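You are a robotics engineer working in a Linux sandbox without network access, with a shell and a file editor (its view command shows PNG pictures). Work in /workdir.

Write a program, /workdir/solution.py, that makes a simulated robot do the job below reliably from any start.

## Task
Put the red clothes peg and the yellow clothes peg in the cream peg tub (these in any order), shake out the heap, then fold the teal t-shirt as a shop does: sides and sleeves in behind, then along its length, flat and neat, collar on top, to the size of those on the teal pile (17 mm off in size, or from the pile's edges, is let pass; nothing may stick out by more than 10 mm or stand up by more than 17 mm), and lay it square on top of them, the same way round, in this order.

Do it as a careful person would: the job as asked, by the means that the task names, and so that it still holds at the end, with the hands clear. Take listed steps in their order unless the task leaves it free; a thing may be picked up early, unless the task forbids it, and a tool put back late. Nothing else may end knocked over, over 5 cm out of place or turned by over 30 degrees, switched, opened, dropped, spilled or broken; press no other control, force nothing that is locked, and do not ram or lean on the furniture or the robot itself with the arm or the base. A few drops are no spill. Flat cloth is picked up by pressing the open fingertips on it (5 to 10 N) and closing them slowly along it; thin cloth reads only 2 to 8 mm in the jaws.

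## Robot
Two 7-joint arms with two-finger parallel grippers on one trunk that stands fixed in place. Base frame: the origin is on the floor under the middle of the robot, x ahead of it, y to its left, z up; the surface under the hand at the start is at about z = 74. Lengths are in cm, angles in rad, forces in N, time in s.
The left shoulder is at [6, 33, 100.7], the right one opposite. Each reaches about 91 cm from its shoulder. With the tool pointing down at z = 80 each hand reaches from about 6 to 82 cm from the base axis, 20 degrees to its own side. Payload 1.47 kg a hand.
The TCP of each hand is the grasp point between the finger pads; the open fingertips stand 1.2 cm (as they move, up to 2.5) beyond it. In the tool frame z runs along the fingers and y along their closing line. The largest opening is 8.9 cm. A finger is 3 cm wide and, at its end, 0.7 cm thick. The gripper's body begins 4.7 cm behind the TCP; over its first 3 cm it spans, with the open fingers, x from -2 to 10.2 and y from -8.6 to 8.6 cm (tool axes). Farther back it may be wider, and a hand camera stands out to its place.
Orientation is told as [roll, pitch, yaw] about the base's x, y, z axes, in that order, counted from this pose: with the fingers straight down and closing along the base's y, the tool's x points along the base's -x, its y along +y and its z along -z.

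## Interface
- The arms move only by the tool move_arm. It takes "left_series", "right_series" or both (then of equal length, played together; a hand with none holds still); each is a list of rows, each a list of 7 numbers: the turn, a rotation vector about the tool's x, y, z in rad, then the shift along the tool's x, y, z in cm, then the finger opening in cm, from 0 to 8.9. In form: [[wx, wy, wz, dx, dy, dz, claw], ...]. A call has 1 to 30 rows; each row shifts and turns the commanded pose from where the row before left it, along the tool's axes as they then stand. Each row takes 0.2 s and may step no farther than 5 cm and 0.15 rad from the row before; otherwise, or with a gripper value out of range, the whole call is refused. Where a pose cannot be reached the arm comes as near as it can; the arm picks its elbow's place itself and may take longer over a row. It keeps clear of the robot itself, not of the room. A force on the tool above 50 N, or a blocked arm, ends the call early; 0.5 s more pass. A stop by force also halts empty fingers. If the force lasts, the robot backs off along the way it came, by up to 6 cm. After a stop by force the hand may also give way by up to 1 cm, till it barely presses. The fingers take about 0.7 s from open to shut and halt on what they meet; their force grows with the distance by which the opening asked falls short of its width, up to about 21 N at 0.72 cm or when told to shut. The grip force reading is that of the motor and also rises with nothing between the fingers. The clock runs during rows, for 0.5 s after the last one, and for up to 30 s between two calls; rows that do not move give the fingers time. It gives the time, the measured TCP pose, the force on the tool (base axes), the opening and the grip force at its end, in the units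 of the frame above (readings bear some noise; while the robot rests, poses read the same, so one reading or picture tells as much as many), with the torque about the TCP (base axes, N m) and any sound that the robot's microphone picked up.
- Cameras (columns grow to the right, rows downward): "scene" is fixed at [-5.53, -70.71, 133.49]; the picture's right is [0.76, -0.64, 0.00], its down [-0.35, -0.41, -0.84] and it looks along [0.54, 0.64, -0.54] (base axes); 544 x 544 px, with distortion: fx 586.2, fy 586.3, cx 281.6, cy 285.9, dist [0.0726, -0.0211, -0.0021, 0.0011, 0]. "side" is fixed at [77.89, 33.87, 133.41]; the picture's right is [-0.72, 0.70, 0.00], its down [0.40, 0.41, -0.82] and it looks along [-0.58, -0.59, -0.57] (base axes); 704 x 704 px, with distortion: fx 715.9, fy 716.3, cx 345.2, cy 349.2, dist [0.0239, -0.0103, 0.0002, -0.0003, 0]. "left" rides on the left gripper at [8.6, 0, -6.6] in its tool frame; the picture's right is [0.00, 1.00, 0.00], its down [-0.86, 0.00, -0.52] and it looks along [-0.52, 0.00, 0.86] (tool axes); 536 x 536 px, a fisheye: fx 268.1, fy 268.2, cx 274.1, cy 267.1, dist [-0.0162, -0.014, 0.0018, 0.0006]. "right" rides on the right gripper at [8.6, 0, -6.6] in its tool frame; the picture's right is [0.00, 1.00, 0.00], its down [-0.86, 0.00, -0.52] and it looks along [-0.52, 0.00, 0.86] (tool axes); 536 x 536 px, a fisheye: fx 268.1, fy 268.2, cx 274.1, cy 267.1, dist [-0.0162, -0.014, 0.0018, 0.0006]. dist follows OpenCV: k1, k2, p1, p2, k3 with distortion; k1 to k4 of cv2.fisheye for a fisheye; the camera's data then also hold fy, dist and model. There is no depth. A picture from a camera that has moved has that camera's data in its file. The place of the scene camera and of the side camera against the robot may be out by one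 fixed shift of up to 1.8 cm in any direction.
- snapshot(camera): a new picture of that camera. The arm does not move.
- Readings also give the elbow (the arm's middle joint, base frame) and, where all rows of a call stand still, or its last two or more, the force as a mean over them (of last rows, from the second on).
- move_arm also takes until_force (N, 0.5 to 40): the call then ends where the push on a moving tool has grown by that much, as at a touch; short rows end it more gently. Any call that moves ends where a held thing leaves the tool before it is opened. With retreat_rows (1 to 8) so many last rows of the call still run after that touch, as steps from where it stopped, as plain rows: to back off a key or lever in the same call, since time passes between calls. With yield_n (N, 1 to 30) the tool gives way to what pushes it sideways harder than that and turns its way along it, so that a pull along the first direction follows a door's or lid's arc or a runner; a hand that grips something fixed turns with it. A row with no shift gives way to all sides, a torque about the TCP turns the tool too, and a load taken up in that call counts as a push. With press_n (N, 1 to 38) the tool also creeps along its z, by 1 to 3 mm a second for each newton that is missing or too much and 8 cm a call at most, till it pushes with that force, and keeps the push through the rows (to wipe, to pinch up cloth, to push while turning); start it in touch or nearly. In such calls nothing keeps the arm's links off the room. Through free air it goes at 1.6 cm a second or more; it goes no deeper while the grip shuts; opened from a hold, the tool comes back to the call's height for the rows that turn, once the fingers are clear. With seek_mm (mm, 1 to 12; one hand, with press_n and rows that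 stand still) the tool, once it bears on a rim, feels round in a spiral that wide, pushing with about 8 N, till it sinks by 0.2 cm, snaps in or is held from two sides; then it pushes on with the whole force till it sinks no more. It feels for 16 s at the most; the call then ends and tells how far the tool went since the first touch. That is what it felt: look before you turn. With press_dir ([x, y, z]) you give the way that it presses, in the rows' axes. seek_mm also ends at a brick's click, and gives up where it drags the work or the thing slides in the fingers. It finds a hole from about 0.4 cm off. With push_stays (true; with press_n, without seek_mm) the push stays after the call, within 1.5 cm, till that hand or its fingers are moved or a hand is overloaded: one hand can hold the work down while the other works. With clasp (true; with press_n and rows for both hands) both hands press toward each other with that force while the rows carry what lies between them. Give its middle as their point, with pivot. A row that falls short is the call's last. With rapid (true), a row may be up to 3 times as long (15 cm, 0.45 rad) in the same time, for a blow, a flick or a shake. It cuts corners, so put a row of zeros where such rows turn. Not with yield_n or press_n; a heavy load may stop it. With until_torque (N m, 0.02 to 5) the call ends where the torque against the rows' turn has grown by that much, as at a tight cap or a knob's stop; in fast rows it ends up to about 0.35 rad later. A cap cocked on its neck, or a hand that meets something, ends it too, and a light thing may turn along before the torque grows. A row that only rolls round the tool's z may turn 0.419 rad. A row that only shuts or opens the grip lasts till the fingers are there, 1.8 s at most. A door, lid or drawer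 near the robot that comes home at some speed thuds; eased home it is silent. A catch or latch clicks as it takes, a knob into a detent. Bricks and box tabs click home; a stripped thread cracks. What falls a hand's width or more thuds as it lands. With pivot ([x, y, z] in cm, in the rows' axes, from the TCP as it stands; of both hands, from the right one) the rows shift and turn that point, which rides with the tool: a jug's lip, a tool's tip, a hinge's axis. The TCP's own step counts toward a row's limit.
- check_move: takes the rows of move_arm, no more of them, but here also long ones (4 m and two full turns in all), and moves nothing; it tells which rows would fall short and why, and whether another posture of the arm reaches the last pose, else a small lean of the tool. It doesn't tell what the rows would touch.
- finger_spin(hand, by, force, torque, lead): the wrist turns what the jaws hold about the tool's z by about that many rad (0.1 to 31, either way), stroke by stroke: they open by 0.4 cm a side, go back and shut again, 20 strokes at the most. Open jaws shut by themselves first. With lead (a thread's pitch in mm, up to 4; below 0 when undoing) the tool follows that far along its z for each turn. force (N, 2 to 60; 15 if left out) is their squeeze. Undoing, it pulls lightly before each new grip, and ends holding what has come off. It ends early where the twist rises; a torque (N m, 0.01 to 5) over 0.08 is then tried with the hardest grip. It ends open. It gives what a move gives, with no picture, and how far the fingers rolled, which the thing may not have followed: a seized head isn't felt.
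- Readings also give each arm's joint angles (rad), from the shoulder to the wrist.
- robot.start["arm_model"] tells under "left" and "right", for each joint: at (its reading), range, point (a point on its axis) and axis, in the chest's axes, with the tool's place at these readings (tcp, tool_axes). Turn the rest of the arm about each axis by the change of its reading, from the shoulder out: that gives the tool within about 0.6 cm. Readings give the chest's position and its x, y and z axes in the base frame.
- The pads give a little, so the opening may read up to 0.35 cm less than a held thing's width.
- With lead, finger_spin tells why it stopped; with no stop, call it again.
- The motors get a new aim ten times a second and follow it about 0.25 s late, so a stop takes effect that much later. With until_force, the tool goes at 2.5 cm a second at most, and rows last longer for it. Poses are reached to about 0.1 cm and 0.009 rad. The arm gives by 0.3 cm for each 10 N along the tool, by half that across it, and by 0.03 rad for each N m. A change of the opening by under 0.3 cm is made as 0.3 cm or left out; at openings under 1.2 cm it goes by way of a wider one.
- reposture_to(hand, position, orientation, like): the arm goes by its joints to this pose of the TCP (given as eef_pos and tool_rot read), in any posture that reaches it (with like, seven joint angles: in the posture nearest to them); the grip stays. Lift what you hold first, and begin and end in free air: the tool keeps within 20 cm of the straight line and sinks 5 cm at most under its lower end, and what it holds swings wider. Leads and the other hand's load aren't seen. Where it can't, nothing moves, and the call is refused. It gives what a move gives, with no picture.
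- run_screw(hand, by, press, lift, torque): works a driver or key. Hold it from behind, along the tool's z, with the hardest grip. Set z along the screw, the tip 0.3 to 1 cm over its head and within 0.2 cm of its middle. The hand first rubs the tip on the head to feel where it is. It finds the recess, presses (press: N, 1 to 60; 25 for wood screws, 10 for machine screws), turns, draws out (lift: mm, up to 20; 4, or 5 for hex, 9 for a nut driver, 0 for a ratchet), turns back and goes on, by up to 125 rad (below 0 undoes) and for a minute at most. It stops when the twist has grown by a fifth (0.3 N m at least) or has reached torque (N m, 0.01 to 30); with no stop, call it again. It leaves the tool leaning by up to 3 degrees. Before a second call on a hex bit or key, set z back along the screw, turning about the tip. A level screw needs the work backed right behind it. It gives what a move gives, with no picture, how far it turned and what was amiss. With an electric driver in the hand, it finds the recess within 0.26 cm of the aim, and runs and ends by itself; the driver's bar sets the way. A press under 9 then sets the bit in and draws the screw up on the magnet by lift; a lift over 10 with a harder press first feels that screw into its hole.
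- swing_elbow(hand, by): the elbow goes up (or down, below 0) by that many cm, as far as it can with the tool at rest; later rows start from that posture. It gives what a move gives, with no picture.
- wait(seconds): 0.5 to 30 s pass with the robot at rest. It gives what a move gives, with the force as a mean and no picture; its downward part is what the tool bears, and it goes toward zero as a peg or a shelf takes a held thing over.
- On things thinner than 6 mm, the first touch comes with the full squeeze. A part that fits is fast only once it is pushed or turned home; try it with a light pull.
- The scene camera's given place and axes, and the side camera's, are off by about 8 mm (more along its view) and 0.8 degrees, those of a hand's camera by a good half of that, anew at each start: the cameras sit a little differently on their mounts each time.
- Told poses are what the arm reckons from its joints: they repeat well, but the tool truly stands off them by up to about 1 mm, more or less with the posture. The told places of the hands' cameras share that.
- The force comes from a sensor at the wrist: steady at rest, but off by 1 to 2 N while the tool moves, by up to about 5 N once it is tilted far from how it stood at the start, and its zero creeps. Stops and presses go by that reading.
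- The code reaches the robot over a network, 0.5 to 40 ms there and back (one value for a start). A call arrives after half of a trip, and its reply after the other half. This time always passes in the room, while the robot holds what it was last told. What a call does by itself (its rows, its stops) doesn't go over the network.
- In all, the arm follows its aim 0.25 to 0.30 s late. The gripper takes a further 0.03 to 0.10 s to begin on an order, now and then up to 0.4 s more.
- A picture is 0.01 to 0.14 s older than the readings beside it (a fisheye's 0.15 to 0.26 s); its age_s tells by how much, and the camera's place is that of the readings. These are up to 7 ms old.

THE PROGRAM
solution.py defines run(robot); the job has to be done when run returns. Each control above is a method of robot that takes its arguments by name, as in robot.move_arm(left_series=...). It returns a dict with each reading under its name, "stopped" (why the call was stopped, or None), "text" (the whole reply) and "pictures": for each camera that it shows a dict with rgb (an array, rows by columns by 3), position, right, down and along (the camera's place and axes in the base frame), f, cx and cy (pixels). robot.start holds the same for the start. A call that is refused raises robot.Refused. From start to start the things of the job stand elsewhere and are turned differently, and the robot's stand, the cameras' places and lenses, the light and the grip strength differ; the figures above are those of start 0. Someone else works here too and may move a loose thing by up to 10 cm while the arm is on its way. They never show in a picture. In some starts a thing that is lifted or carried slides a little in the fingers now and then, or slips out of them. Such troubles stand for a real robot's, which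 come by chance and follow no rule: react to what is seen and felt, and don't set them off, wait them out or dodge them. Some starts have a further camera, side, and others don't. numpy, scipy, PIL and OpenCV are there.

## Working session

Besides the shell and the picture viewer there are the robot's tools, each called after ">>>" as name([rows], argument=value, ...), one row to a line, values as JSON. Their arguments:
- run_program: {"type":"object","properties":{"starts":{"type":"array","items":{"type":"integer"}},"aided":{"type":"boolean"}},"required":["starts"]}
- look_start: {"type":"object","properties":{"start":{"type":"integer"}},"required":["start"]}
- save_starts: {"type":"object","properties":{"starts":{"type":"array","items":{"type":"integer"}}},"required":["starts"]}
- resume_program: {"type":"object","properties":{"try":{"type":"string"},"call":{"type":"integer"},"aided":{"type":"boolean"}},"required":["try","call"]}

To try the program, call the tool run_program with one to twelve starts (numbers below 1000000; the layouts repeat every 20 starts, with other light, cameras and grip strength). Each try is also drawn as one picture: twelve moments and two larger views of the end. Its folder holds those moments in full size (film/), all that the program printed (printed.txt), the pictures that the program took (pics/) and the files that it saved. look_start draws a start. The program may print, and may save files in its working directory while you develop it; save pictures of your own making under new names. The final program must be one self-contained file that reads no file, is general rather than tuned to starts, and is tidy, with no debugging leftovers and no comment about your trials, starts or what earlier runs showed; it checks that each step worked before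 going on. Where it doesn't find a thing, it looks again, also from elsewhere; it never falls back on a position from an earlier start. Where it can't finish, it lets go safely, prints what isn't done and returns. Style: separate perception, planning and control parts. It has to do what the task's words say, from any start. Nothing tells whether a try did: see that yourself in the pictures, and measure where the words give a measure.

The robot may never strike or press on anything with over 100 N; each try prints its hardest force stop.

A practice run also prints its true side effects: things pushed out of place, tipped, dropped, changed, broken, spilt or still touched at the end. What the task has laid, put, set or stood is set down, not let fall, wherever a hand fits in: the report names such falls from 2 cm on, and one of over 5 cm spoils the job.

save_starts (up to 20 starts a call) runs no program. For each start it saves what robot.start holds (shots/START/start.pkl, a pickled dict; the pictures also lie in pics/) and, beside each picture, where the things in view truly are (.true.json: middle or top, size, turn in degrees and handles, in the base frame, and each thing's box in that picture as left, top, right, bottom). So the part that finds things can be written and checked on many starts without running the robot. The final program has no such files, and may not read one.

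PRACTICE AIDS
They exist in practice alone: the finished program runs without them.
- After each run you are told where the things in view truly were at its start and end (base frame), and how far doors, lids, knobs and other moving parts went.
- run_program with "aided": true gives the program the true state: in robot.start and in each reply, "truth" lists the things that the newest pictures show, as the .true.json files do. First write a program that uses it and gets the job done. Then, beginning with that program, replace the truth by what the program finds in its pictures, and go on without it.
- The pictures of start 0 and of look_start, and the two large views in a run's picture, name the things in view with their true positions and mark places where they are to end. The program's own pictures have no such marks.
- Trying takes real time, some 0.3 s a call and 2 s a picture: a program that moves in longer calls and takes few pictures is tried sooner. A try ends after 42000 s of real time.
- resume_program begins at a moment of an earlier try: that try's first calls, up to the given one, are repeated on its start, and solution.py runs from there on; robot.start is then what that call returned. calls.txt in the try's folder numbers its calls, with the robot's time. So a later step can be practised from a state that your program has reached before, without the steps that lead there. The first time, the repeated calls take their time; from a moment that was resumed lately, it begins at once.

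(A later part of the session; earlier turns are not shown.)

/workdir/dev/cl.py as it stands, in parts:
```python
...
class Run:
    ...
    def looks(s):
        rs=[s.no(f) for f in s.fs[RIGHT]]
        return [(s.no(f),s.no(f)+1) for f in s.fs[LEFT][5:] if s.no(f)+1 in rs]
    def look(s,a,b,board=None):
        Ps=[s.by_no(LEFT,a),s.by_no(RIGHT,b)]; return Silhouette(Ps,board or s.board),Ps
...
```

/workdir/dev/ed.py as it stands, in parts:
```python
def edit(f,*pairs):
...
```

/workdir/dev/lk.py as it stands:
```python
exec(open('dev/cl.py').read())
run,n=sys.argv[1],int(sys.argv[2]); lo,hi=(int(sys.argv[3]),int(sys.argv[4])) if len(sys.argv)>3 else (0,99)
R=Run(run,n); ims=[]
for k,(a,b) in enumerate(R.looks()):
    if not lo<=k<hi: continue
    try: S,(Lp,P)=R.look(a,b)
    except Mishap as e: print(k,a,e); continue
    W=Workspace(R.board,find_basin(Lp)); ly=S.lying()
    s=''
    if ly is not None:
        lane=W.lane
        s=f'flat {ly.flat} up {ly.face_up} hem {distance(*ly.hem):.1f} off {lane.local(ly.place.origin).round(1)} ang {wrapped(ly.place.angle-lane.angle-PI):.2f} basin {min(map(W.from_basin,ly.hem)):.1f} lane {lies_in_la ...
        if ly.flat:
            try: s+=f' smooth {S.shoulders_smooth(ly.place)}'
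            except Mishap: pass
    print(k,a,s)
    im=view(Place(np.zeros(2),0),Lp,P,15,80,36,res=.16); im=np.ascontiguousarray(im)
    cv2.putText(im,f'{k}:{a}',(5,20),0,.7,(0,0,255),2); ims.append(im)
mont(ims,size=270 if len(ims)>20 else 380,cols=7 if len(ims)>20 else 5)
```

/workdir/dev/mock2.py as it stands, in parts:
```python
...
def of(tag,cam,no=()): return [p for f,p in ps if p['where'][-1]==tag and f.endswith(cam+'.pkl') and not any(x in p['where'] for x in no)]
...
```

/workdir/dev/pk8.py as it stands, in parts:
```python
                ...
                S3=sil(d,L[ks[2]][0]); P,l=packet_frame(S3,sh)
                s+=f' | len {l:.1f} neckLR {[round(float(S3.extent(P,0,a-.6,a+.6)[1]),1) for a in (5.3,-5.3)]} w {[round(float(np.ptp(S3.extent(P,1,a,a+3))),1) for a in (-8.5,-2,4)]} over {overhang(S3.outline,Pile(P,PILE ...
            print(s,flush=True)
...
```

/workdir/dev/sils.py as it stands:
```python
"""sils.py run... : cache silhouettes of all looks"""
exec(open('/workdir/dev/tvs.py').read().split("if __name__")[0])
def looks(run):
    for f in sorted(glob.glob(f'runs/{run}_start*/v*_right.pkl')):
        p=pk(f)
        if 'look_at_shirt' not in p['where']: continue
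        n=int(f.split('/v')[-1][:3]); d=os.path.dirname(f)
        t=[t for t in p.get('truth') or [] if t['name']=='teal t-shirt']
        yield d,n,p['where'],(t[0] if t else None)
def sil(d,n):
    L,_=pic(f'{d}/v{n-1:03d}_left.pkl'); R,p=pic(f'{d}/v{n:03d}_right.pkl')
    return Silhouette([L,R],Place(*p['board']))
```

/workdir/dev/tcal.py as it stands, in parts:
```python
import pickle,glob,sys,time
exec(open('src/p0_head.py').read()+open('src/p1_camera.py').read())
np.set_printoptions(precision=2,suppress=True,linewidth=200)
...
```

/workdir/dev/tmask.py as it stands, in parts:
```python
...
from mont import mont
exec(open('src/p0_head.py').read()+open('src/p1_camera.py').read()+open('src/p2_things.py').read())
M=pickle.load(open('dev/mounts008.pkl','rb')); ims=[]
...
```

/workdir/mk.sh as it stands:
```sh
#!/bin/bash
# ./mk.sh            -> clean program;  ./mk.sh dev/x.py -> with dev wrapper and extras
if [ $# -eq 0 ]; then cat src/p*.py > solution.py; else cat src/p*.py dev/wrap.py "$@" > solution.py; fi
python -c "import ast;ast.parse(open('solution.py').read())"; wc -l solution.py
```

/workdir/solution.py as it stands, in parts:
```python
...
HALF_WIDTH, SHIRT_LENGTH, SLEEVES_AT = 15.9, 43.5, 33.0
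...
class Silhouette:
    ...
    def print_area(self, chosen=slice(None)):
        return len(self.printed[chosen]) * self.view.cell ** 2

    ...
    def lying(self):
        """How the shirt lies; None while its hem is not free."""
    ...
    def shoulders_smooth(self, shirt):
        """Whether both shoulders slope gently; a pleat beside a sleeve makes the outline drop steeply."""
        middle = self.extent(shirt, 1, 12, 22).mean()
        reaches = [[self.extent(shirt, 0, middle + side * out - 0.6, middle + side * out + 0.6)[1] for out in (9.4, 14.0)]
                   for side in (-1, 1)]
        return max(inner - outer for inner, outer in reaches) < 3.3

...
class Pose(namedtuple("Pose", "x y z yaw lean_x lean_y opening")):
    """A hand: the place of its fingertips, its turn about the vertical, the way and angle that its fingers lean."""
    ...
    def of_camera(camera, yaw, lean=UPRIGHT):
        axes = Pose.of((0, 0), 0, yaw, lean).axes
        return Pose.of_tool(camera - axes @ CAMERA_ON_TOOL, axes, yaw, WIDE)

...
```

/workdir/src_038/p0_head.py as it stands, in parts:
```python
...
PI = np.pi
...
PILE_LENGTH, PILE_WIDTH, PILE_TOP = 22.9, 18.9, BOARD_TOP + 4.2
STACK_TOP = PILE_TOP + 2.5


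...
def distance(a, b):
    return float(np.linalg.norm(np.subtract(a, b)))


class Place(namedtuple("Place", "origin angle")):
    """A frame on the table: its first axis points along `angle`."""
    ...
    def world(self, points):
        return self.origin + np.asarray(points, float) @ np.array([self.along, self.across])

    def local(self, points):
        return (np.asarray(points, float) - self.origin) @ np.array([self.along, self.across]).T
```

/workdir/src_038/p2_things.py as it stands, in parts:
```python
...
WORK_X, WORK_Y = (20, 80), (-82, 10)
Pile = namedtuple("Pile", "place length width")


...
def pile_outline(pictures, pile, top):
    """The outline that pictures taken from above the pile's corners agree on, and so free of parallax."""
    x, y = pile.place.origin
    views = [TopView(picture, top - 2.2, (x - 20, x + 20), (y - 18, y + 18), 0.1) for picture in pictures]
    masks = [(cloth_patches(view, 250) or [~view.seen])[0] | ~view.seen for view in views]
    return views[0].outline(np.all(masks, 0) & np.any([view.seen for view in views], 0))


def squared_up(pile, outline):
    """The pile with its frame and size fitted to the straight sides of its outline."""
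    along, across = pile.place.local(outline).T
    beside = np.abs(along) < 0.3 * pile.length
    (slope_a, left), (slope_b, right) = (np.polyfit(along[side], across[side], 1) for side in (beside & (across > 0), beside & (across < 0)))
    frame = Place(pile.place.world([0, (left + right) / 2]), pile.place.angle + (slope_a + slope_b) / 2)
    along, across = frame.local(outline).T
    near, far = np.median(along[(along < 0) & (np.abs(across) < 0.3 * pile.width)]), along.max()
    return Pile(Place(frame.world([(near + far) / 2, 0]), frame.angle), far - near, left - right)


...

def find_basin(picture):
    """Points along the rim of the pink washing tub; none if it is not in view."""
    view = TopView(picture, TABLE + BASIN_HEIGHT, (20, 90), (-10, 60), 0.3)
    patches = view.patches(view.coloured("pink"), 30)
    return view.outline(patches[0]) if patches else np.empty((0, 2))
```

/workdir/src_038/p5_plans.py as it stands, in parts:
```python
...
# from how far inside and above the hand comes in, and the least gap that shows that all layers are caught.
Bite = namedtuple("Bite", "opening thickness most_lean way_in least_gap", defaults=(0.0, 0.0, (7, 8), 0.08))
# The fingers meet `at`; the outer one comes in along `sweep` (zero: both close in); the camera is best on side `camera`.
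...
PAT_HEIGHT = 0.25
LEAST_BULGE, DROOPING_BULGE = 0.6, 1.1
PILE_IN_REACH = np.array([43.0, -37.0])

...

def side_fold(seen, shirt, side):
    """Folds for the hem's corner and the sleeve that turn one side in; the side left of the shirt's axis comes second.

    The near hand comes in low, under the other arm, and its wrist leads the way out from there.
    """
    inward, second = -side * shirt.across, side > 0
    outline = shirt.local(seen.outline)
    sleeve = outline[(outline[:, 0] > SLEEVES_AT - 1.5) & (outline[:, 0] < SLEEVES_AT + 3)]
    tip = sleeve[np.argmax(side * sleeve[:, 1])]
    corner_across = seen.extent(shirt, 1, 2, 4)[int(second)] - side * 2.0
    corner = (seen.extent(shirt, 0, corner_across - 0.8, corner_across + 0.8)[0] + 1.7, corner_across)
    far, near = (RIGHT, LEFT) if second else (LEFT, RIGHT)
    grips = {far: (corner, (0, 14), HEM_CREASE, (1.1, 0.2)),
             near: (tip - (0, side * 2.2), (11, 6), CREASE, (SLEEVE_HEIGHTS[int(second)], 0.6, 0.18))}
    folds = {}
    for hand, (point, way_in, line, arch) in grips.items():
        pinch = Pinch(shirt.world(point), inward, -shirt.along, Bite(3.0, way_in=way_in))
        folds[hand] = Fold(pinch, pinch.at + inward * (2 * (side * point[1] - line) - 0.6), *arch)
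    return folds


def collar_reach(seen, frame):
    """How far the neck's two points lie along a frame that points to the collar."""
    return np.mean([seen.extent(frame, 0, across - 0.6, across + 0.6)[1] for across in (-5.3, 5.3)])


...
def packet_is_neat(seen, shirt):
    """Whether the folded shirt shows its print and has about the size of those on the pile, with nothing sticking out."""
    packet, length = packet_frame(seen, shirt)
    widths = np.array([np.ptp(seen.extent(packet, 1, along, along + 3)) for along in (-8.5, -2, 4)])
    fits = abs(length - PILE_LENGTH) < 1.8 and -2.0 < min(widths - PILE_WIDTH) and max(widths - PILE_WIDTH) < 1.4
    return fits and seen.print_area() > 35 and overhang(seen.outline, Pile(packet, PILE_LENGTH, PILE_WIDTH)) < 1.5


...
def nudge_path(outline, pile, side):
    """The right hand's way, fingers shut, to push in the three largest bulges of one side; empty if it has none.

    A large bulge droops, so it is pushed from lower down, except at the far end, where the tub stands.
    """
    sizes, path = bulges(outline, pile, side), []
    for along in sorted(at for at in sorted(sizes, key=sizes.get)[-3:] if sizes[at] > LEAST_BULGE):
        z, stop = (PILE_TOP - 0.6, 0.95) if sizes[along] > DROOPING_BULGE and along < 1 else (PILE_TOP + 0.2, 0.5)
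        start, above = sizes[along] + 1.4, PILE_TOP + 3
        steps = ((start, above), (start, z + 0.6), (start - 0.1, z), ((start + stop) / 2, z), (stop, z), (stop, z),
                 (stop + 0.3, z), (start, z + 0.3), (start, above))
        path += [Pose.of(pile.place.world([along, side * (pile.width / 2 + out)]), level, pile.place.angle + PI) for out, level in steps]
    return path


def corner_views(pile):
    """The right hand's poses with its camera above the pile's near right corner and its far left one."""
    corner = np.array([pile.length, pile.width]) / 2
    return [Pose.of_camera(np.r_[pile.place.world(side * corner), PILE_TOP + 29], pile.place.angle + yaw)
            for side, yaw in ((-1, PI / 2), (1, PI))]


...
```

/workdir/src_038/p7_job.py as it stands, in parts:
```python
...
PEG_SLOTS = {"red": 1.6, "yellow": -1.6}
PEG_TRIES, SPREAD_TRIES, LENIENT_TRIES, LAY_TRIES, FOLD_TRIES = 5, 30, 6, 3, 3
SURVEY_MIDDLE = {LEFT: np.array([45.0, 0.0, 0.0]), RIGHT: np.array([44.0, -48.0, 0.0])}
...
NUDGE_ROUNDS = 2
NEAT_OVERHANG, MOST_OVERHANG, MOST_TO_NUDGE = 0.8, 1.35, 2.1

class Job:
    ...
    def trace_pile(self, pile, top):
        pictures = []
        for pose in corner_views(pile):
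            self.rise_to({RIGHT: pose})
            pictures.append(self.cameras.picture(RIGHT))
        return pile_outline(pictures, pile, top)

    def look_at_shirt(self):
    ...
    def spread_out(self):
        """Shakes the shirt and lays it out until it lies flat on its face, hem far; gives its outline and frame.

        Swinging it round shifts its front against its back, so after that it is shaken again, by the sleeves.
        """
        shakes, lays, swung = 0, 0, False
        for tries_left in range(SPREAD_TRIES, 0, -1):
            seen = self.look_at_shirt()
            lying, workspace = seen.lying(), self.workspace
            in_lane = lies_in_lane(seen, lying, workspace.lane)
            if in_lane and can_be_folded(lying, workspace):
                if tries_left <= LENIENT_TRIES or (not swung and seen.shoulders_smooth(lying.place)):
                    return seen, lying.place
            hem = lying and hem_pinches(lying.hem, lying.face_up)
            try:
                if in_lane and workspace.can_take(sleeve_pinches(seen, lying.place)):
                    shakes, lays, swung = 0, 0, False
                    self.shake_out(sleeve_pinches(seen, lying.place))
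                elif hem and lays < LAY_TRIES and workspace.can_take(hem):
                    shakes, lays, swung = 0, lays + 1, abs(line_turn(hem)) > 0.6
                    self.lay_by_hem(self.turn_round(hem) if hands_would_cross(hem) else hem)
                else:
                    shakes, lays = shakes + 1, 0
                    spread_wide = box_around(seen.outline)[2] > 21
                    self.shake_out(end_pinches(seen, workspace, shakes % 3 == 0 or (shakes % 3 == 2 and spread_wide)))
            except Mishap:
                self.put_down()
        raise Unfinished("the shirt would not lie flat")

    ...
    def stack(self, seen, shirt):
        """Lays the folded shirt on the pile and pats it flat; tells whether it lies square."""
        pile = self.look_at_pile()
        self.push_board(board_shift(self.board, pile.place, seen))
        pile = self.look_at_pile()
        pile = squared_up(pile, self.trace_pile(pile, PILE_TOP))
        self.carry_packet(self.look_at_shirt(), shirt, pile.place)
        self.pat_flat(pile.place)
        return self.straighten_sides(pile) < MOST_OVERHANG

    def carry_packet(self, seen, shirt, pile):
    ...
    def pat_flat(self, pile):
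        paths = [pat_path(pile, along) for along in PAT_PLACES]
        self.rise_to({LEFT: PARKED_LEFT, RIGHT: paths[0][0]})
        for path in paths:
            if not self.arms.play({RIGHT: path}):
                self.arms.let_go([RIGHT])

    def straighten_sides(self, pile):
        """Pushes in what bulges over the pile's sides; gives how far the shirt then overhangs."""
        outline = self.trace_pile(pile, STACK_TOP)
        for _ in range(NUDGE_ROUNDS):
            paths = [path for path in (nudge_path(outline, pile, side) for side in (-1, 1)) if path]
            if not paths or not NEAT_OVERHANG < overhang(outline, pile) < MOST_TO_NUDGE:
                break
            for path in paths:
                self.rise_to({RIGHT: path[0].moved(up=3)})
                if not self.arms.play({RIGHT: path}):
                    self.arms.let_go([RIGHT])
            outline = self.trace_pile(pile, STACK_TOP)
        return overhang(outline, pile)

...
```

```bash
cd /workdir && cat > /tmp/e2.py <<'EOF'
exec(open('dev/ed.py').read())
edit('src/p2_things.py',
 ('Pile = namedtuple("Pile", "place length width")\n',
  'TOP_SHIRT_OFFSET = np.array([-0.2, -0.25])\nPile = namedtuple("Pile", "place length width")\n'),
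 ('def squared_up(pile, outline):','def find_basin(picture):',
 '''def top_shirt(pile, outline):
    """The frame of the pile's top shirt, fitted to the straight sides of an outline that takes in the lower one too."""
    along, across = pile.place.local(outline).T
    beside = np.abs(along) < 0.3 * pile.length
    (slope_a, left), (slope_b, right) = (np.polyfit(along[side], across[side], 1) for side in (beside & (across > 0), beside & (across < 0)))
    frame = Place(pile.place.world([0, (left + right) / 2]), pile.place.angle + (slope_a + slope_b) / 2)
    along, across = frame.local(outline).T
    near, far = np.median(along[(along < 0) & (np.abs(across) < 0.3 * pile.width)]), along.max()
    return Place(frame.world(TOP_SHIRT_OFFSET + [(near + far) / 2, 0]), frame.angle)


def overhang(outline, pile):
    """How far at most an outline reaches beyond the edges of a folded shirt with that frame."""
    return float((np.abs(pile.local(outline)) - PILE_HALF).max())


def bulges(outline, pile, side):
    """How far an outline reaches beyond one side of the pile, for each finger's width along it."""
    along, across = pile.local(outline).T
    return {at: (side * across[np.abs(along - at) < 1.5]).max(initial=0) - PILE_WIDTH / 2 for at in np.arange(-9.5, 9, 3)}


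'''),
 ("    x, y = pile.place.origin\n","    x, y = pile.origin\n"))
edit('src/p0_head.py',("STACK_TOP = PILE_TOP + 2.5\n","PILE_HALF = np.array([PILE_LENGTH, PILE_WIDTH]) / 2\nSTACK_TOP = PILE_TOP + 2.5\n"))
edit('src/p5_plans.py',
 ("defaults=(0.0, 0.0, (7, 8), 0.08))","defaults=(0.0, 0.0, (7, 8), 0.14))"),
 ("LEAST_BULGE, DROOPING_BULGE = 0.6, 1.1\n","PATS_LENGTHEN = 1.2\nLEAST_BULGE, DROOPING_BULGE = 0.5, 0.7\n"),
 ('''def side_fold(seen, shirt, side):''','''def lies_smooth(seen, lying):
    """Whether the flat shirt has its full size, with no tuck at the hem and no pleat at a shoulder."""
    full_size = distance(*lying.hem) > 2 * HALF_WIDTH - 2.5 and collar_reach(seen, lying.place) > SHIRT_LENGTH - 1.15
    return full_size and seen.shoulders_smooth(lying.place)


def side_fold(seen, shirt, side):'''),
 ('''    fits = abs(length - PILE_LENGTH) < 1.8 and -2.0 < min(widths - PILE_WIDTH) and max(widths - PILE_WIDTH) < 1.4
    return fits and seen.print_area() > 35 and overhang(seen.outline, Pile(packet, PILE_LENGTH, PILE_WIDTH)) < 1.5
''','''    fits = abs(length + PATS_LENGTHEN - PILE_LENGTH) < 1.3 and abs(max(widths) - PILE_WIDTH) < 1.4 and min(widths) > PILE_WIDTH - 2.0
    return fits and seen.print_area() > 35 and overhang(seen.outline, packet) < 1.3
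'''),
 ("z, stop = (PILE_TOP - 0.6, 0.95) if sizes[along] > DROOPING_BULGE and along < 1 else (PILE_TOP + 0.2, 0.5)",
  "z, stop = (PILE_TOP - 0.6, 0.6) if sizes[along] > DROOPING_BULGE and along < 1 else (PILE_TOP + 0.2, 0.15)"),
 ("Pose.of(pile.place.world([along, side * (pile.width / 2 + out)]), level, pile.place.angle + PI)",
  "Pose.of(pile.world([along, side * (PILE_WIDTH / 2 + out)]), level, pile.angle + PI)"),
 ('''    corner = np.array([pile.length, pile.width]) / 2
    return [Pose.of_camera(np.r_[pile.place.world(side * corner), PILE_TOP + 29], pile.place.angle + yaw)
''','''    return [Pose.of_camera(np.r_[pile.world(side * (PILE_HALF - 0.3)), PILE_TOP + 29], pile.angle + yaw)
'''))
edit('src/p7_job.py',
 ("= 5, 30, 6, 3, 3","= 5, 30, 6, 3, 5"),
 ("NEAT_OVERHANG, MOST_OVERHANG, MOST_TO_NUDGE = 0.8, 1.35, 2.1","MOST_OVERHANG, MOST_TO_NUDGE = 1.1, 1.7"),
 ("(not swung and seen.shoulders_smooth(lying.place))","(not swung and lies_smooth(seen, lying))"),
 ('''        pile = squared_up(pile, self.trace_pile(pile, PILE_TOP))
        self.carry_packet(self.look_at_shirt(), shirt, pile.place)
        self.pat_flat(pile.place)
        return self.straighten_sides(pile) < MOST_OVERHANG
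''','''        top = top_shirt(pile, self.trace_pile(pile.place, PILE_TOP))
        self.carry_packet(self.look_at_shirt(), shirt, top)
        self.pat_flat(top)
        return self.straighten_sides(top) < MOST_OVERHANG
'''),
 ("if not paths or not NEAT_OVERHANG < overhang(outline, pile) < MOST_TO_NUDGE:","if not paths or overhang(outline, pile) > MOST_TO_NUDGE:"))
EOF
python /tmp/e2.py && ./mk.sh && grep -n "pile\.\(place\|length\|width\)\|Pile(" solution.py; ./mk.sh dev/none.py; timeout 300 python dev/mock2.py 151 | tail -3; grep -E "Trace|Error|Mishap" /tmp/mock_start151/log.txt | head; grep -oE "rt=0 n=[0-9]+ [a-z_/]*" /tmp/mock_start151/log.txt | cut -d' ' -f3 | uniq -c | tail -32
```

```text
1486 solution.py
392:            return Pile(place, length, width)
406:    along, across = pile.place.local(outline).T
407:    beside = np.abs(along) < 0.3 * pile.length
409:    frame = Place(pile.place.world([0, (left + right) / 2]), pile.place.angle + (slope_a + slope_b) / 2)
411:    near, far = np.median(along[(along < 0) & (np.abs(across) < 0.3 * pile.width)]), along.max()
1396:        self.push_board(board_shift(self.board, pile.place, seen))
1398:        top = top_shirt(pile, self.trace_pile(pile.place, PILE_TOP))
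1440:        place = pile.place
1441:        pinch = Pinch(place.world([3.2 - pile.length / 2, 0]), place.along, -place.across, Bite(5.0), PILE_TOP + 0.6)
1570 solution.py
Not done: the board is not back in its place
      1 turn_round/look_at_shirt
      5 lay_by_hem/take_up
      2 lay_by_hem/lay_down
      1 spread_out/look_at_shirt
      5 shake_out/take_up
      4 spread_out/shake_out
      1 spread_out/look_at_shirt
      6 fold/fold_over
      1 fold_over/look_at_shirt
      6 fold/fold_over
      1 fold_over/look_at_shirt
      6 fold/fold_over
      1 fold_over/look_at_shirt
      1 look_at_pile/look_at_board
      3 stack/push_board
      1 look_at_pile/look_at_board
      2 stack/trace_pile
      1 stack/look_at_shirt
      8 stack/carry_packet
      5 stack/pat_flat
      2 straighten_sides/trace_pile
      4 stack/straighten_sides
      2 straighten_sides/trace_pile
      4 stack/straighten_sides
      2 straighten_sides/trace_pile
      3 put_board_back/push_board
      1 put_board_back/look_at_board
      3 put_board_back/push_board
      1 put_board_back/look_at_board
      3 put_board_back/push_board
      1 put_board_back/look_at_board
      1 
```

```bash
cd /workdir && ./mk.sh && sed -i 's/overhang(S3.outline,Pile(P,PILE_LENGTH,PILE_WIDTH))/overhang(S3.outline,P)/; s/s=f.{d\[-3:\]} {n:3d} hem/s=f'"'"'{d[-3:]} {n:3d} {lies_smooth(S,S.lying())} hem/' dev/pk8.py && timeout 400 python dev/pk8.py 038 | sed -E 's/ sides.*\| / | /' ; cat > dev/pk6.py <<'EOF'
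exec(open('/workdir/dev/cl.py').read())
for d in sorted(glob.glob('runs/036_start*')):
    R=Run('036',d[-3:]); L=R.looks(); S0=R.look(*L[-5])[0]; ly=S0.lying(); S3=R.look(*L[-2])[0]
    print(d[-3:],f'hem {distance(*ly.hem):.1f} reach {collar_reach(S0,ly.place):.1f}',lies_smooth(S0,ly),packet_is_neat(S3,ly.place),flush=True)
EOF
timeout 170 python dev/pk6.py
```

```text
1486 solution.py
200  88 True hem 30.6 neck [42.9, 42.8] | len 21.7 neckLR [11.0, 10.7] w [17.7, 18.0, 18.1] over -0.0 print 52 True
201  89 True hem 30.6 neck [43.9, 43.8] | len 20.8 neckLR [9.8, 11.0] w [18.9, 19.2, 19.0] over 0.2 print 55 True
201 217 False hem 30.5 neck [41.8, 41.9] | len 21.2 neckLR [10.8, 10.4] w [17.5, 16.9, 16.3] over -0.3 print 58 False
201 376 False hem 28.5 neck [43.4, 43.2] | len 21.8 neckLR [10.7, 11.1] w [18.0, 17.8, 17.1] over -0.2 print 53 True
202  87 True hem 29.9 neck [42.0, 43.5] | len 21.5 neckLR [10.5, 11.0] w [18.1, 18.3, 18.4] over 0.0 print 51 True
202 326 True hem 30.6 neck [42.8, 43.0] | len 21.6 neckLR [10.9, 10.7] w [18.5, 19.0, 18.8] over 0.1 print 51 True
203 125 True hem 31.2 neck [43.6, 43.4] | len 21.5 neckLR [10.7, 10.7] w [17.7, 17.7, 17.6] over 0.0 print 50 True
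204  88 True hem 31.2 neck [42.8, 43.1] | len 22.1 neckLR [10.7, 11.4] w [18.1, 18.5, 18.3] over 0.6 print 53 True
205 146 True hem 30.3 neck [43.4, 43.6] | len 22.3 neckLR [10.4, 11.9] w [17.9, 17.6, 16.8] over 0.9 print 50 False
205 295 False hem 28.9 neck [41.9, 42.6] | len 21.4 neckLR [10.2, 11.2] w [19.0, 19.5, 17.8] over 0.5 print 49 True
207  89 True hem 30.6 neck [42.6, 43.8] sides [18.4, 19.4, 26.3, 26.4] neck [42.6, 43.3]
207 189 True hem 31.2 neck [43.5, 43.3] | len 22.0 neckLR [10.5, 11.5] w [18.6, 18.6, 18.2] over 0.0 print 54 True
209 161 False hem 28.6 neck [42.2, 42.3] | len 21.9 neckLR [10.4, 11.5] w [18.4, 18.4, 17.9] over 0.5 print 53 True
212 124 True hem 31.1 neck [43.7, 43.6] | len 22.2 neckLR [10.7, 11.5] w [18.5, 18.6, 18.3] over 0.2 print 55 True
215  88 True hem 31.1 neck [43.0, 42.8] | len 21.3 neckLR [9.8, 11.6] w [17.7, 17.6, 17.7] over 0.6 print 56 True
217  86 True hem 30.9 neck [42.8, 43.0] | len 21.4 neckLR [10.8, 10.6] w [18.0, 18.3, 17.9] over -0.2 print 51 True
219  88 True hem 30.3 neck [43.4, 43.6] | len 21.7 neckLR [10.2, 11.5] w [18.6, 18.5, 18.8] over 0.2 print 50 True
161 hem 31.1 reach 43.8 True True
163 hem 30.8 reach 42.0 False True
166 hem 30.7 reach 43.6 True True
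168 hem 30.6 reach 43.4 True True
169 hem 30.3 reach 43.5 True True
170 hem 32.1 reach 43.7 True True
172 hem 30.3 reach 43.4 True True
173 hem 30.7 reach 43.2 True True
176 hem 29.4 reach 42.5 True True
178 hem 31.3 reach 33.3 False True
191 hem 31.0 reach 43.5 True True
194 hem 30.3 reach 43.4 True True
```

```bash
cd /workdir && timeout 300 python dev/lk.py 036 178 | cut -c1-220
```

```text
0 58 
1 76 flat False up True hem 30.3 off [52.3 -0.9] ang 0.07 basin 6.4 lane False foldable False swing 3.03
2 89 flat False up True hem 30.1 off [46.8 10.5] ang 1.61 basin 10.7 lane False foldable False swing -1.71
3 105 flat False up False hem 29.9 off [68.5 -0.2] ang -0.00 basin 8.1 lane True foldable False swing -0.18
4 119 flat False up False hem 31.3 off [58.2 -1. ] ang 0.02 basin 6.6 lane False foldable False swing -0.16
5 131 flat True up False hem 32.0 off [69.  -0.5] ang 0.04 basin 7.2 lane True foldable True swing -0.18 smooth True
6 143 
7 167 
8 183 
```

View /workdir/pics/t.png

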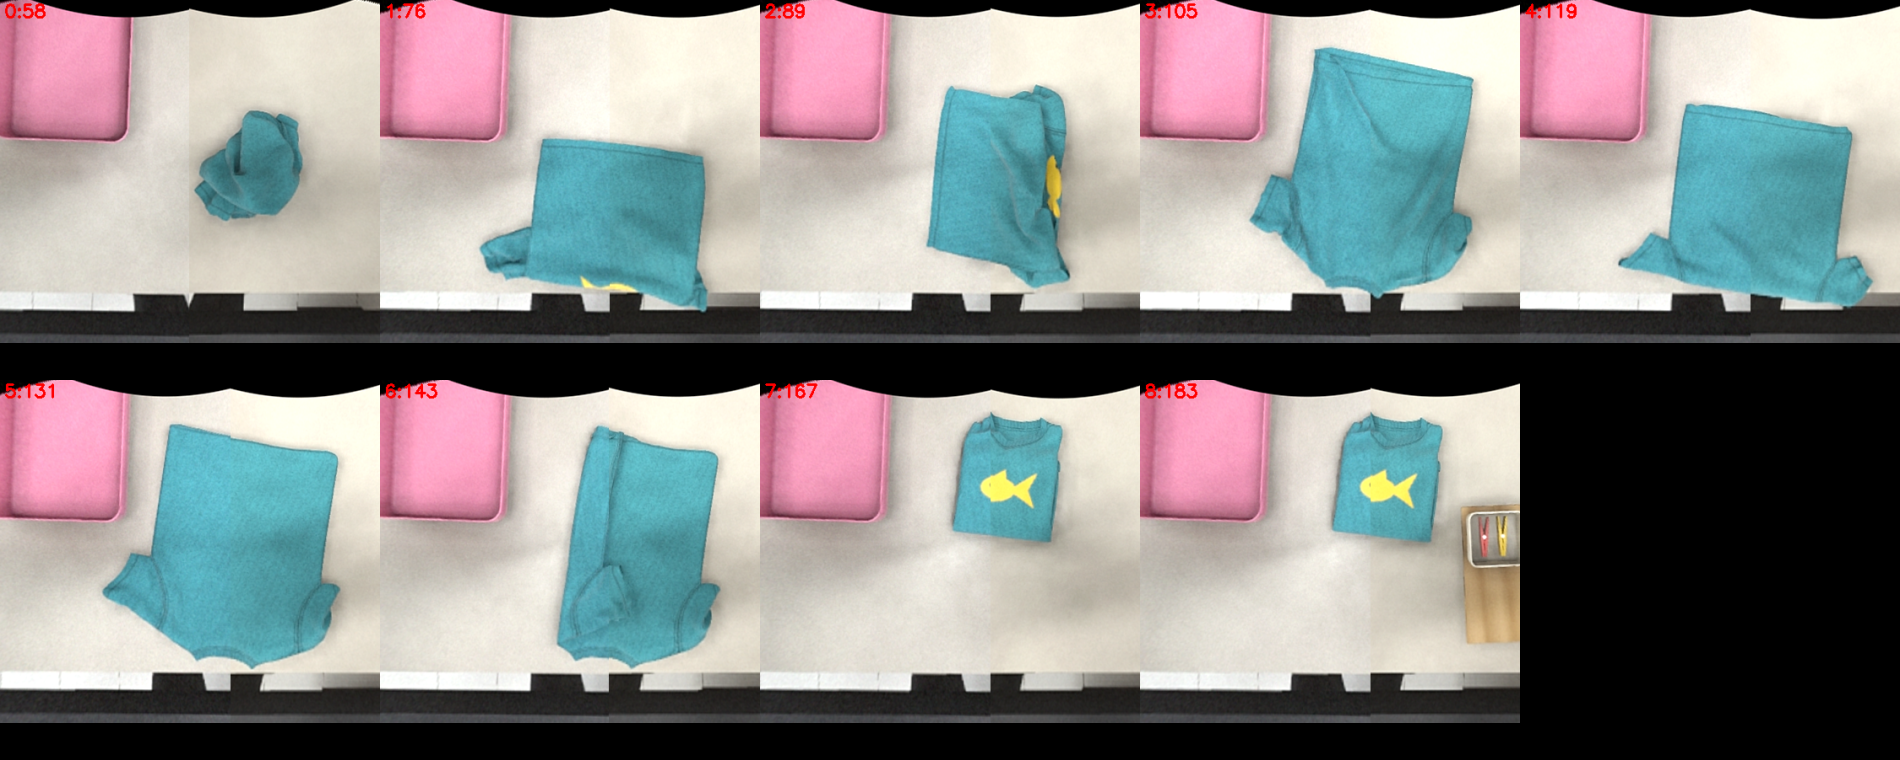

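```bash
cd /workdir && ./mk.sh && python - <<'EOF'
import ast,re,collections
s=open('solution.py').read(); t=ast.parse(s)
names=[]
for n in ast.walk(t):
    if isinstance(n,(ast.FunctionDef,ast.ClassDef)): names.append(n.name)
for n in t.body:
    if isinstance(n,ast.Assign):
        for x in ast.walk(n.targets[0]):
            if isinstance(x,ast.Name): names.append(x.id)
    if isinstance(n,(ast.Import,ast.ImportFrom)): names+=[(a.asname or a.name) for a in n.names]
print('unused',[n for n in names if len(re.findall(r'\b'+n+r'\b',s))<2])
print('longest line',max(map(len,s.split('\n'))),'| open/print:',re.findall(r'.*(?:\bopen\(|\bprint\(|truth).*',s))
EOF
python -m pyflakes solution.py 2>&1 | head; rm -rf src_039; cp -r src src_039; cp solution.py src_039/solution_039.py; diff <(cat src_036/p*.py) solution.py | grep '^>'
```

```text
1486 solution.py
unused ['run']
longest line 141 | open/print: ['        print("Not done:", trouble)']
python3.13: No module named pyflakes
> PILE_HALF = np.array([PILE_LENGTH, PILE_WIDTH]) / 2
> TOP_SHIRT_OFFSET = np.array([-0.2, -0.25])
>     x, y = pile.origin
> def top_shirt(pile, outline):
>     """The frame of the pile's top shirt, fitted to the straight sides of an outline that takes in the lower one too."""
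>     return Place(frame.world(TOP_SHIRT_OFFSET + [(near + far) / 2, 0]), frame.angle)
>     """How far at most an outline reaches beyond the edges of a folded shirt with that frame."""
>     return float((np.abs(pile.local(outline)) - PILE_HALF).max())
>     along, across = pile.local(outline).T
>     return {at: (side * across[np.abs(along - at) < 1.5]).max(initial=0) - PILE_WIDTH / 2 for at in np.arange(-9.5, 9, 3)}
>             if 26 < length < 34.5 and bow < 3.2 and self.body_follows(frame_of_hem(ends), length):
>     def body_follows(self, shirt, hem_length):
>         """Whether the cloth beyond a supposed hem keeps its width and has the print, if that shows, in its place."""
>         along, across = shirt.local(self.points).T
>         waist = across[np.abs(along - 12) < 0.3]
>         in_place = self.print_area() < 10 or distance(shirt.local(self.printed.mean(0)), PRINT_AT) < 11
>         return in_place and len(waist) > 0 and np.ptp(waist) > hem_length - 3.3
> Bite = namedtuple("Bite", "opening thickness most_lean way_in least_gap", defaults=(0.0, 0.0, (7, 8), 0.14))
> CREASE, HEM_CREASE = PILE_WIDTH / 2 - 0.15, PILE_WIDTH / 2 - 0.65
> GRIP_FROM_COLLAR, GRIP_DEPTH = 5.6, 2.5
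> PATS_LENGTHEN = 1.2
> LEAST_BULGE, DROOPING_BULGE = 0.5, 0.7
>     """Pinches on the two farthest tips of crumpled cloth; with `other_pair`, on its third corner and one of those tips.
> 
>     Of these, a pair too far apart for a hem or a side must be the sleeves; failing that, the nearer pair may be the hem.
>     """
>         tips = min(pairs, key=lambda pair: (distance(*pair) < 38, distance(*pair)), default=tips)
> def lies_smooth(seen, lying):
>     """Whether the flat shirt has its full size, with no tuck at the hem and no pleat at a shoulder."""
>     full_size = distance(*lying.hem) > 2 * HALF_WIDTH - 2.5 and collar_reach(seen, lying.place) > SHIRT_LENGTH - 1.15
>     return full_size and seen.shoulders_smooth(lying.place)
> 
> 
>     crease = collar_reach(seen, shirt) - PILE_LENGTH + 0.3
>     fits = abs(length + PATS_LENGTHEN - PILE_LENGTH) < 1.3 and abs(max(widths) - PILE_WIDTH) < 1.4 and min(widths) > PILE_WIDTH - 2.0
>     return fits and seen.print_area() > 35 and overhang(seen.outline, packet) < 1.3
>         z, stop = (PILE_TOP - 0.6, 0.6) if sizes[along] > DROOPING_BULGE and along < 1 else (PILE_TOP + 0.2, 0.15)
>         path += [Pose.of(pile.world([along, side * (PILE_WIDTH / 2 + out)]), level, pile.angle + PI) for out, level in steps]
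>     return [Pose.of_camera(np.r_[pile.world(side * (PILE_HALF - 0.3)), PILE_TOP + 29], pile.angle + yaw)
> PEG_TRIES, SPREAD_TRIES, LENIENT_TRIES, LAY_TRIES, FOLD_TRIES = 5, 30, 6, 3, 5
> MOST_OVERHANG, MOST_TO_NUDGE = 1.1, 1.7
>                 if tries_left <= LENIENT_TRIES or (not swung and lies_smooth(seen, lying)):
>         top = top_shirt(pile, self.trace_pile(pile.place, PILE_TOP))
>         self.carry_packet(self.look_at_shirt(), shirt, top)
>         self.pat_flat(top)
>         return self.straighten_sides(top) < MOST_OVERHANG
>             if not paths or overhang(outline, pile) > MOST_TO_NUDGE:
```

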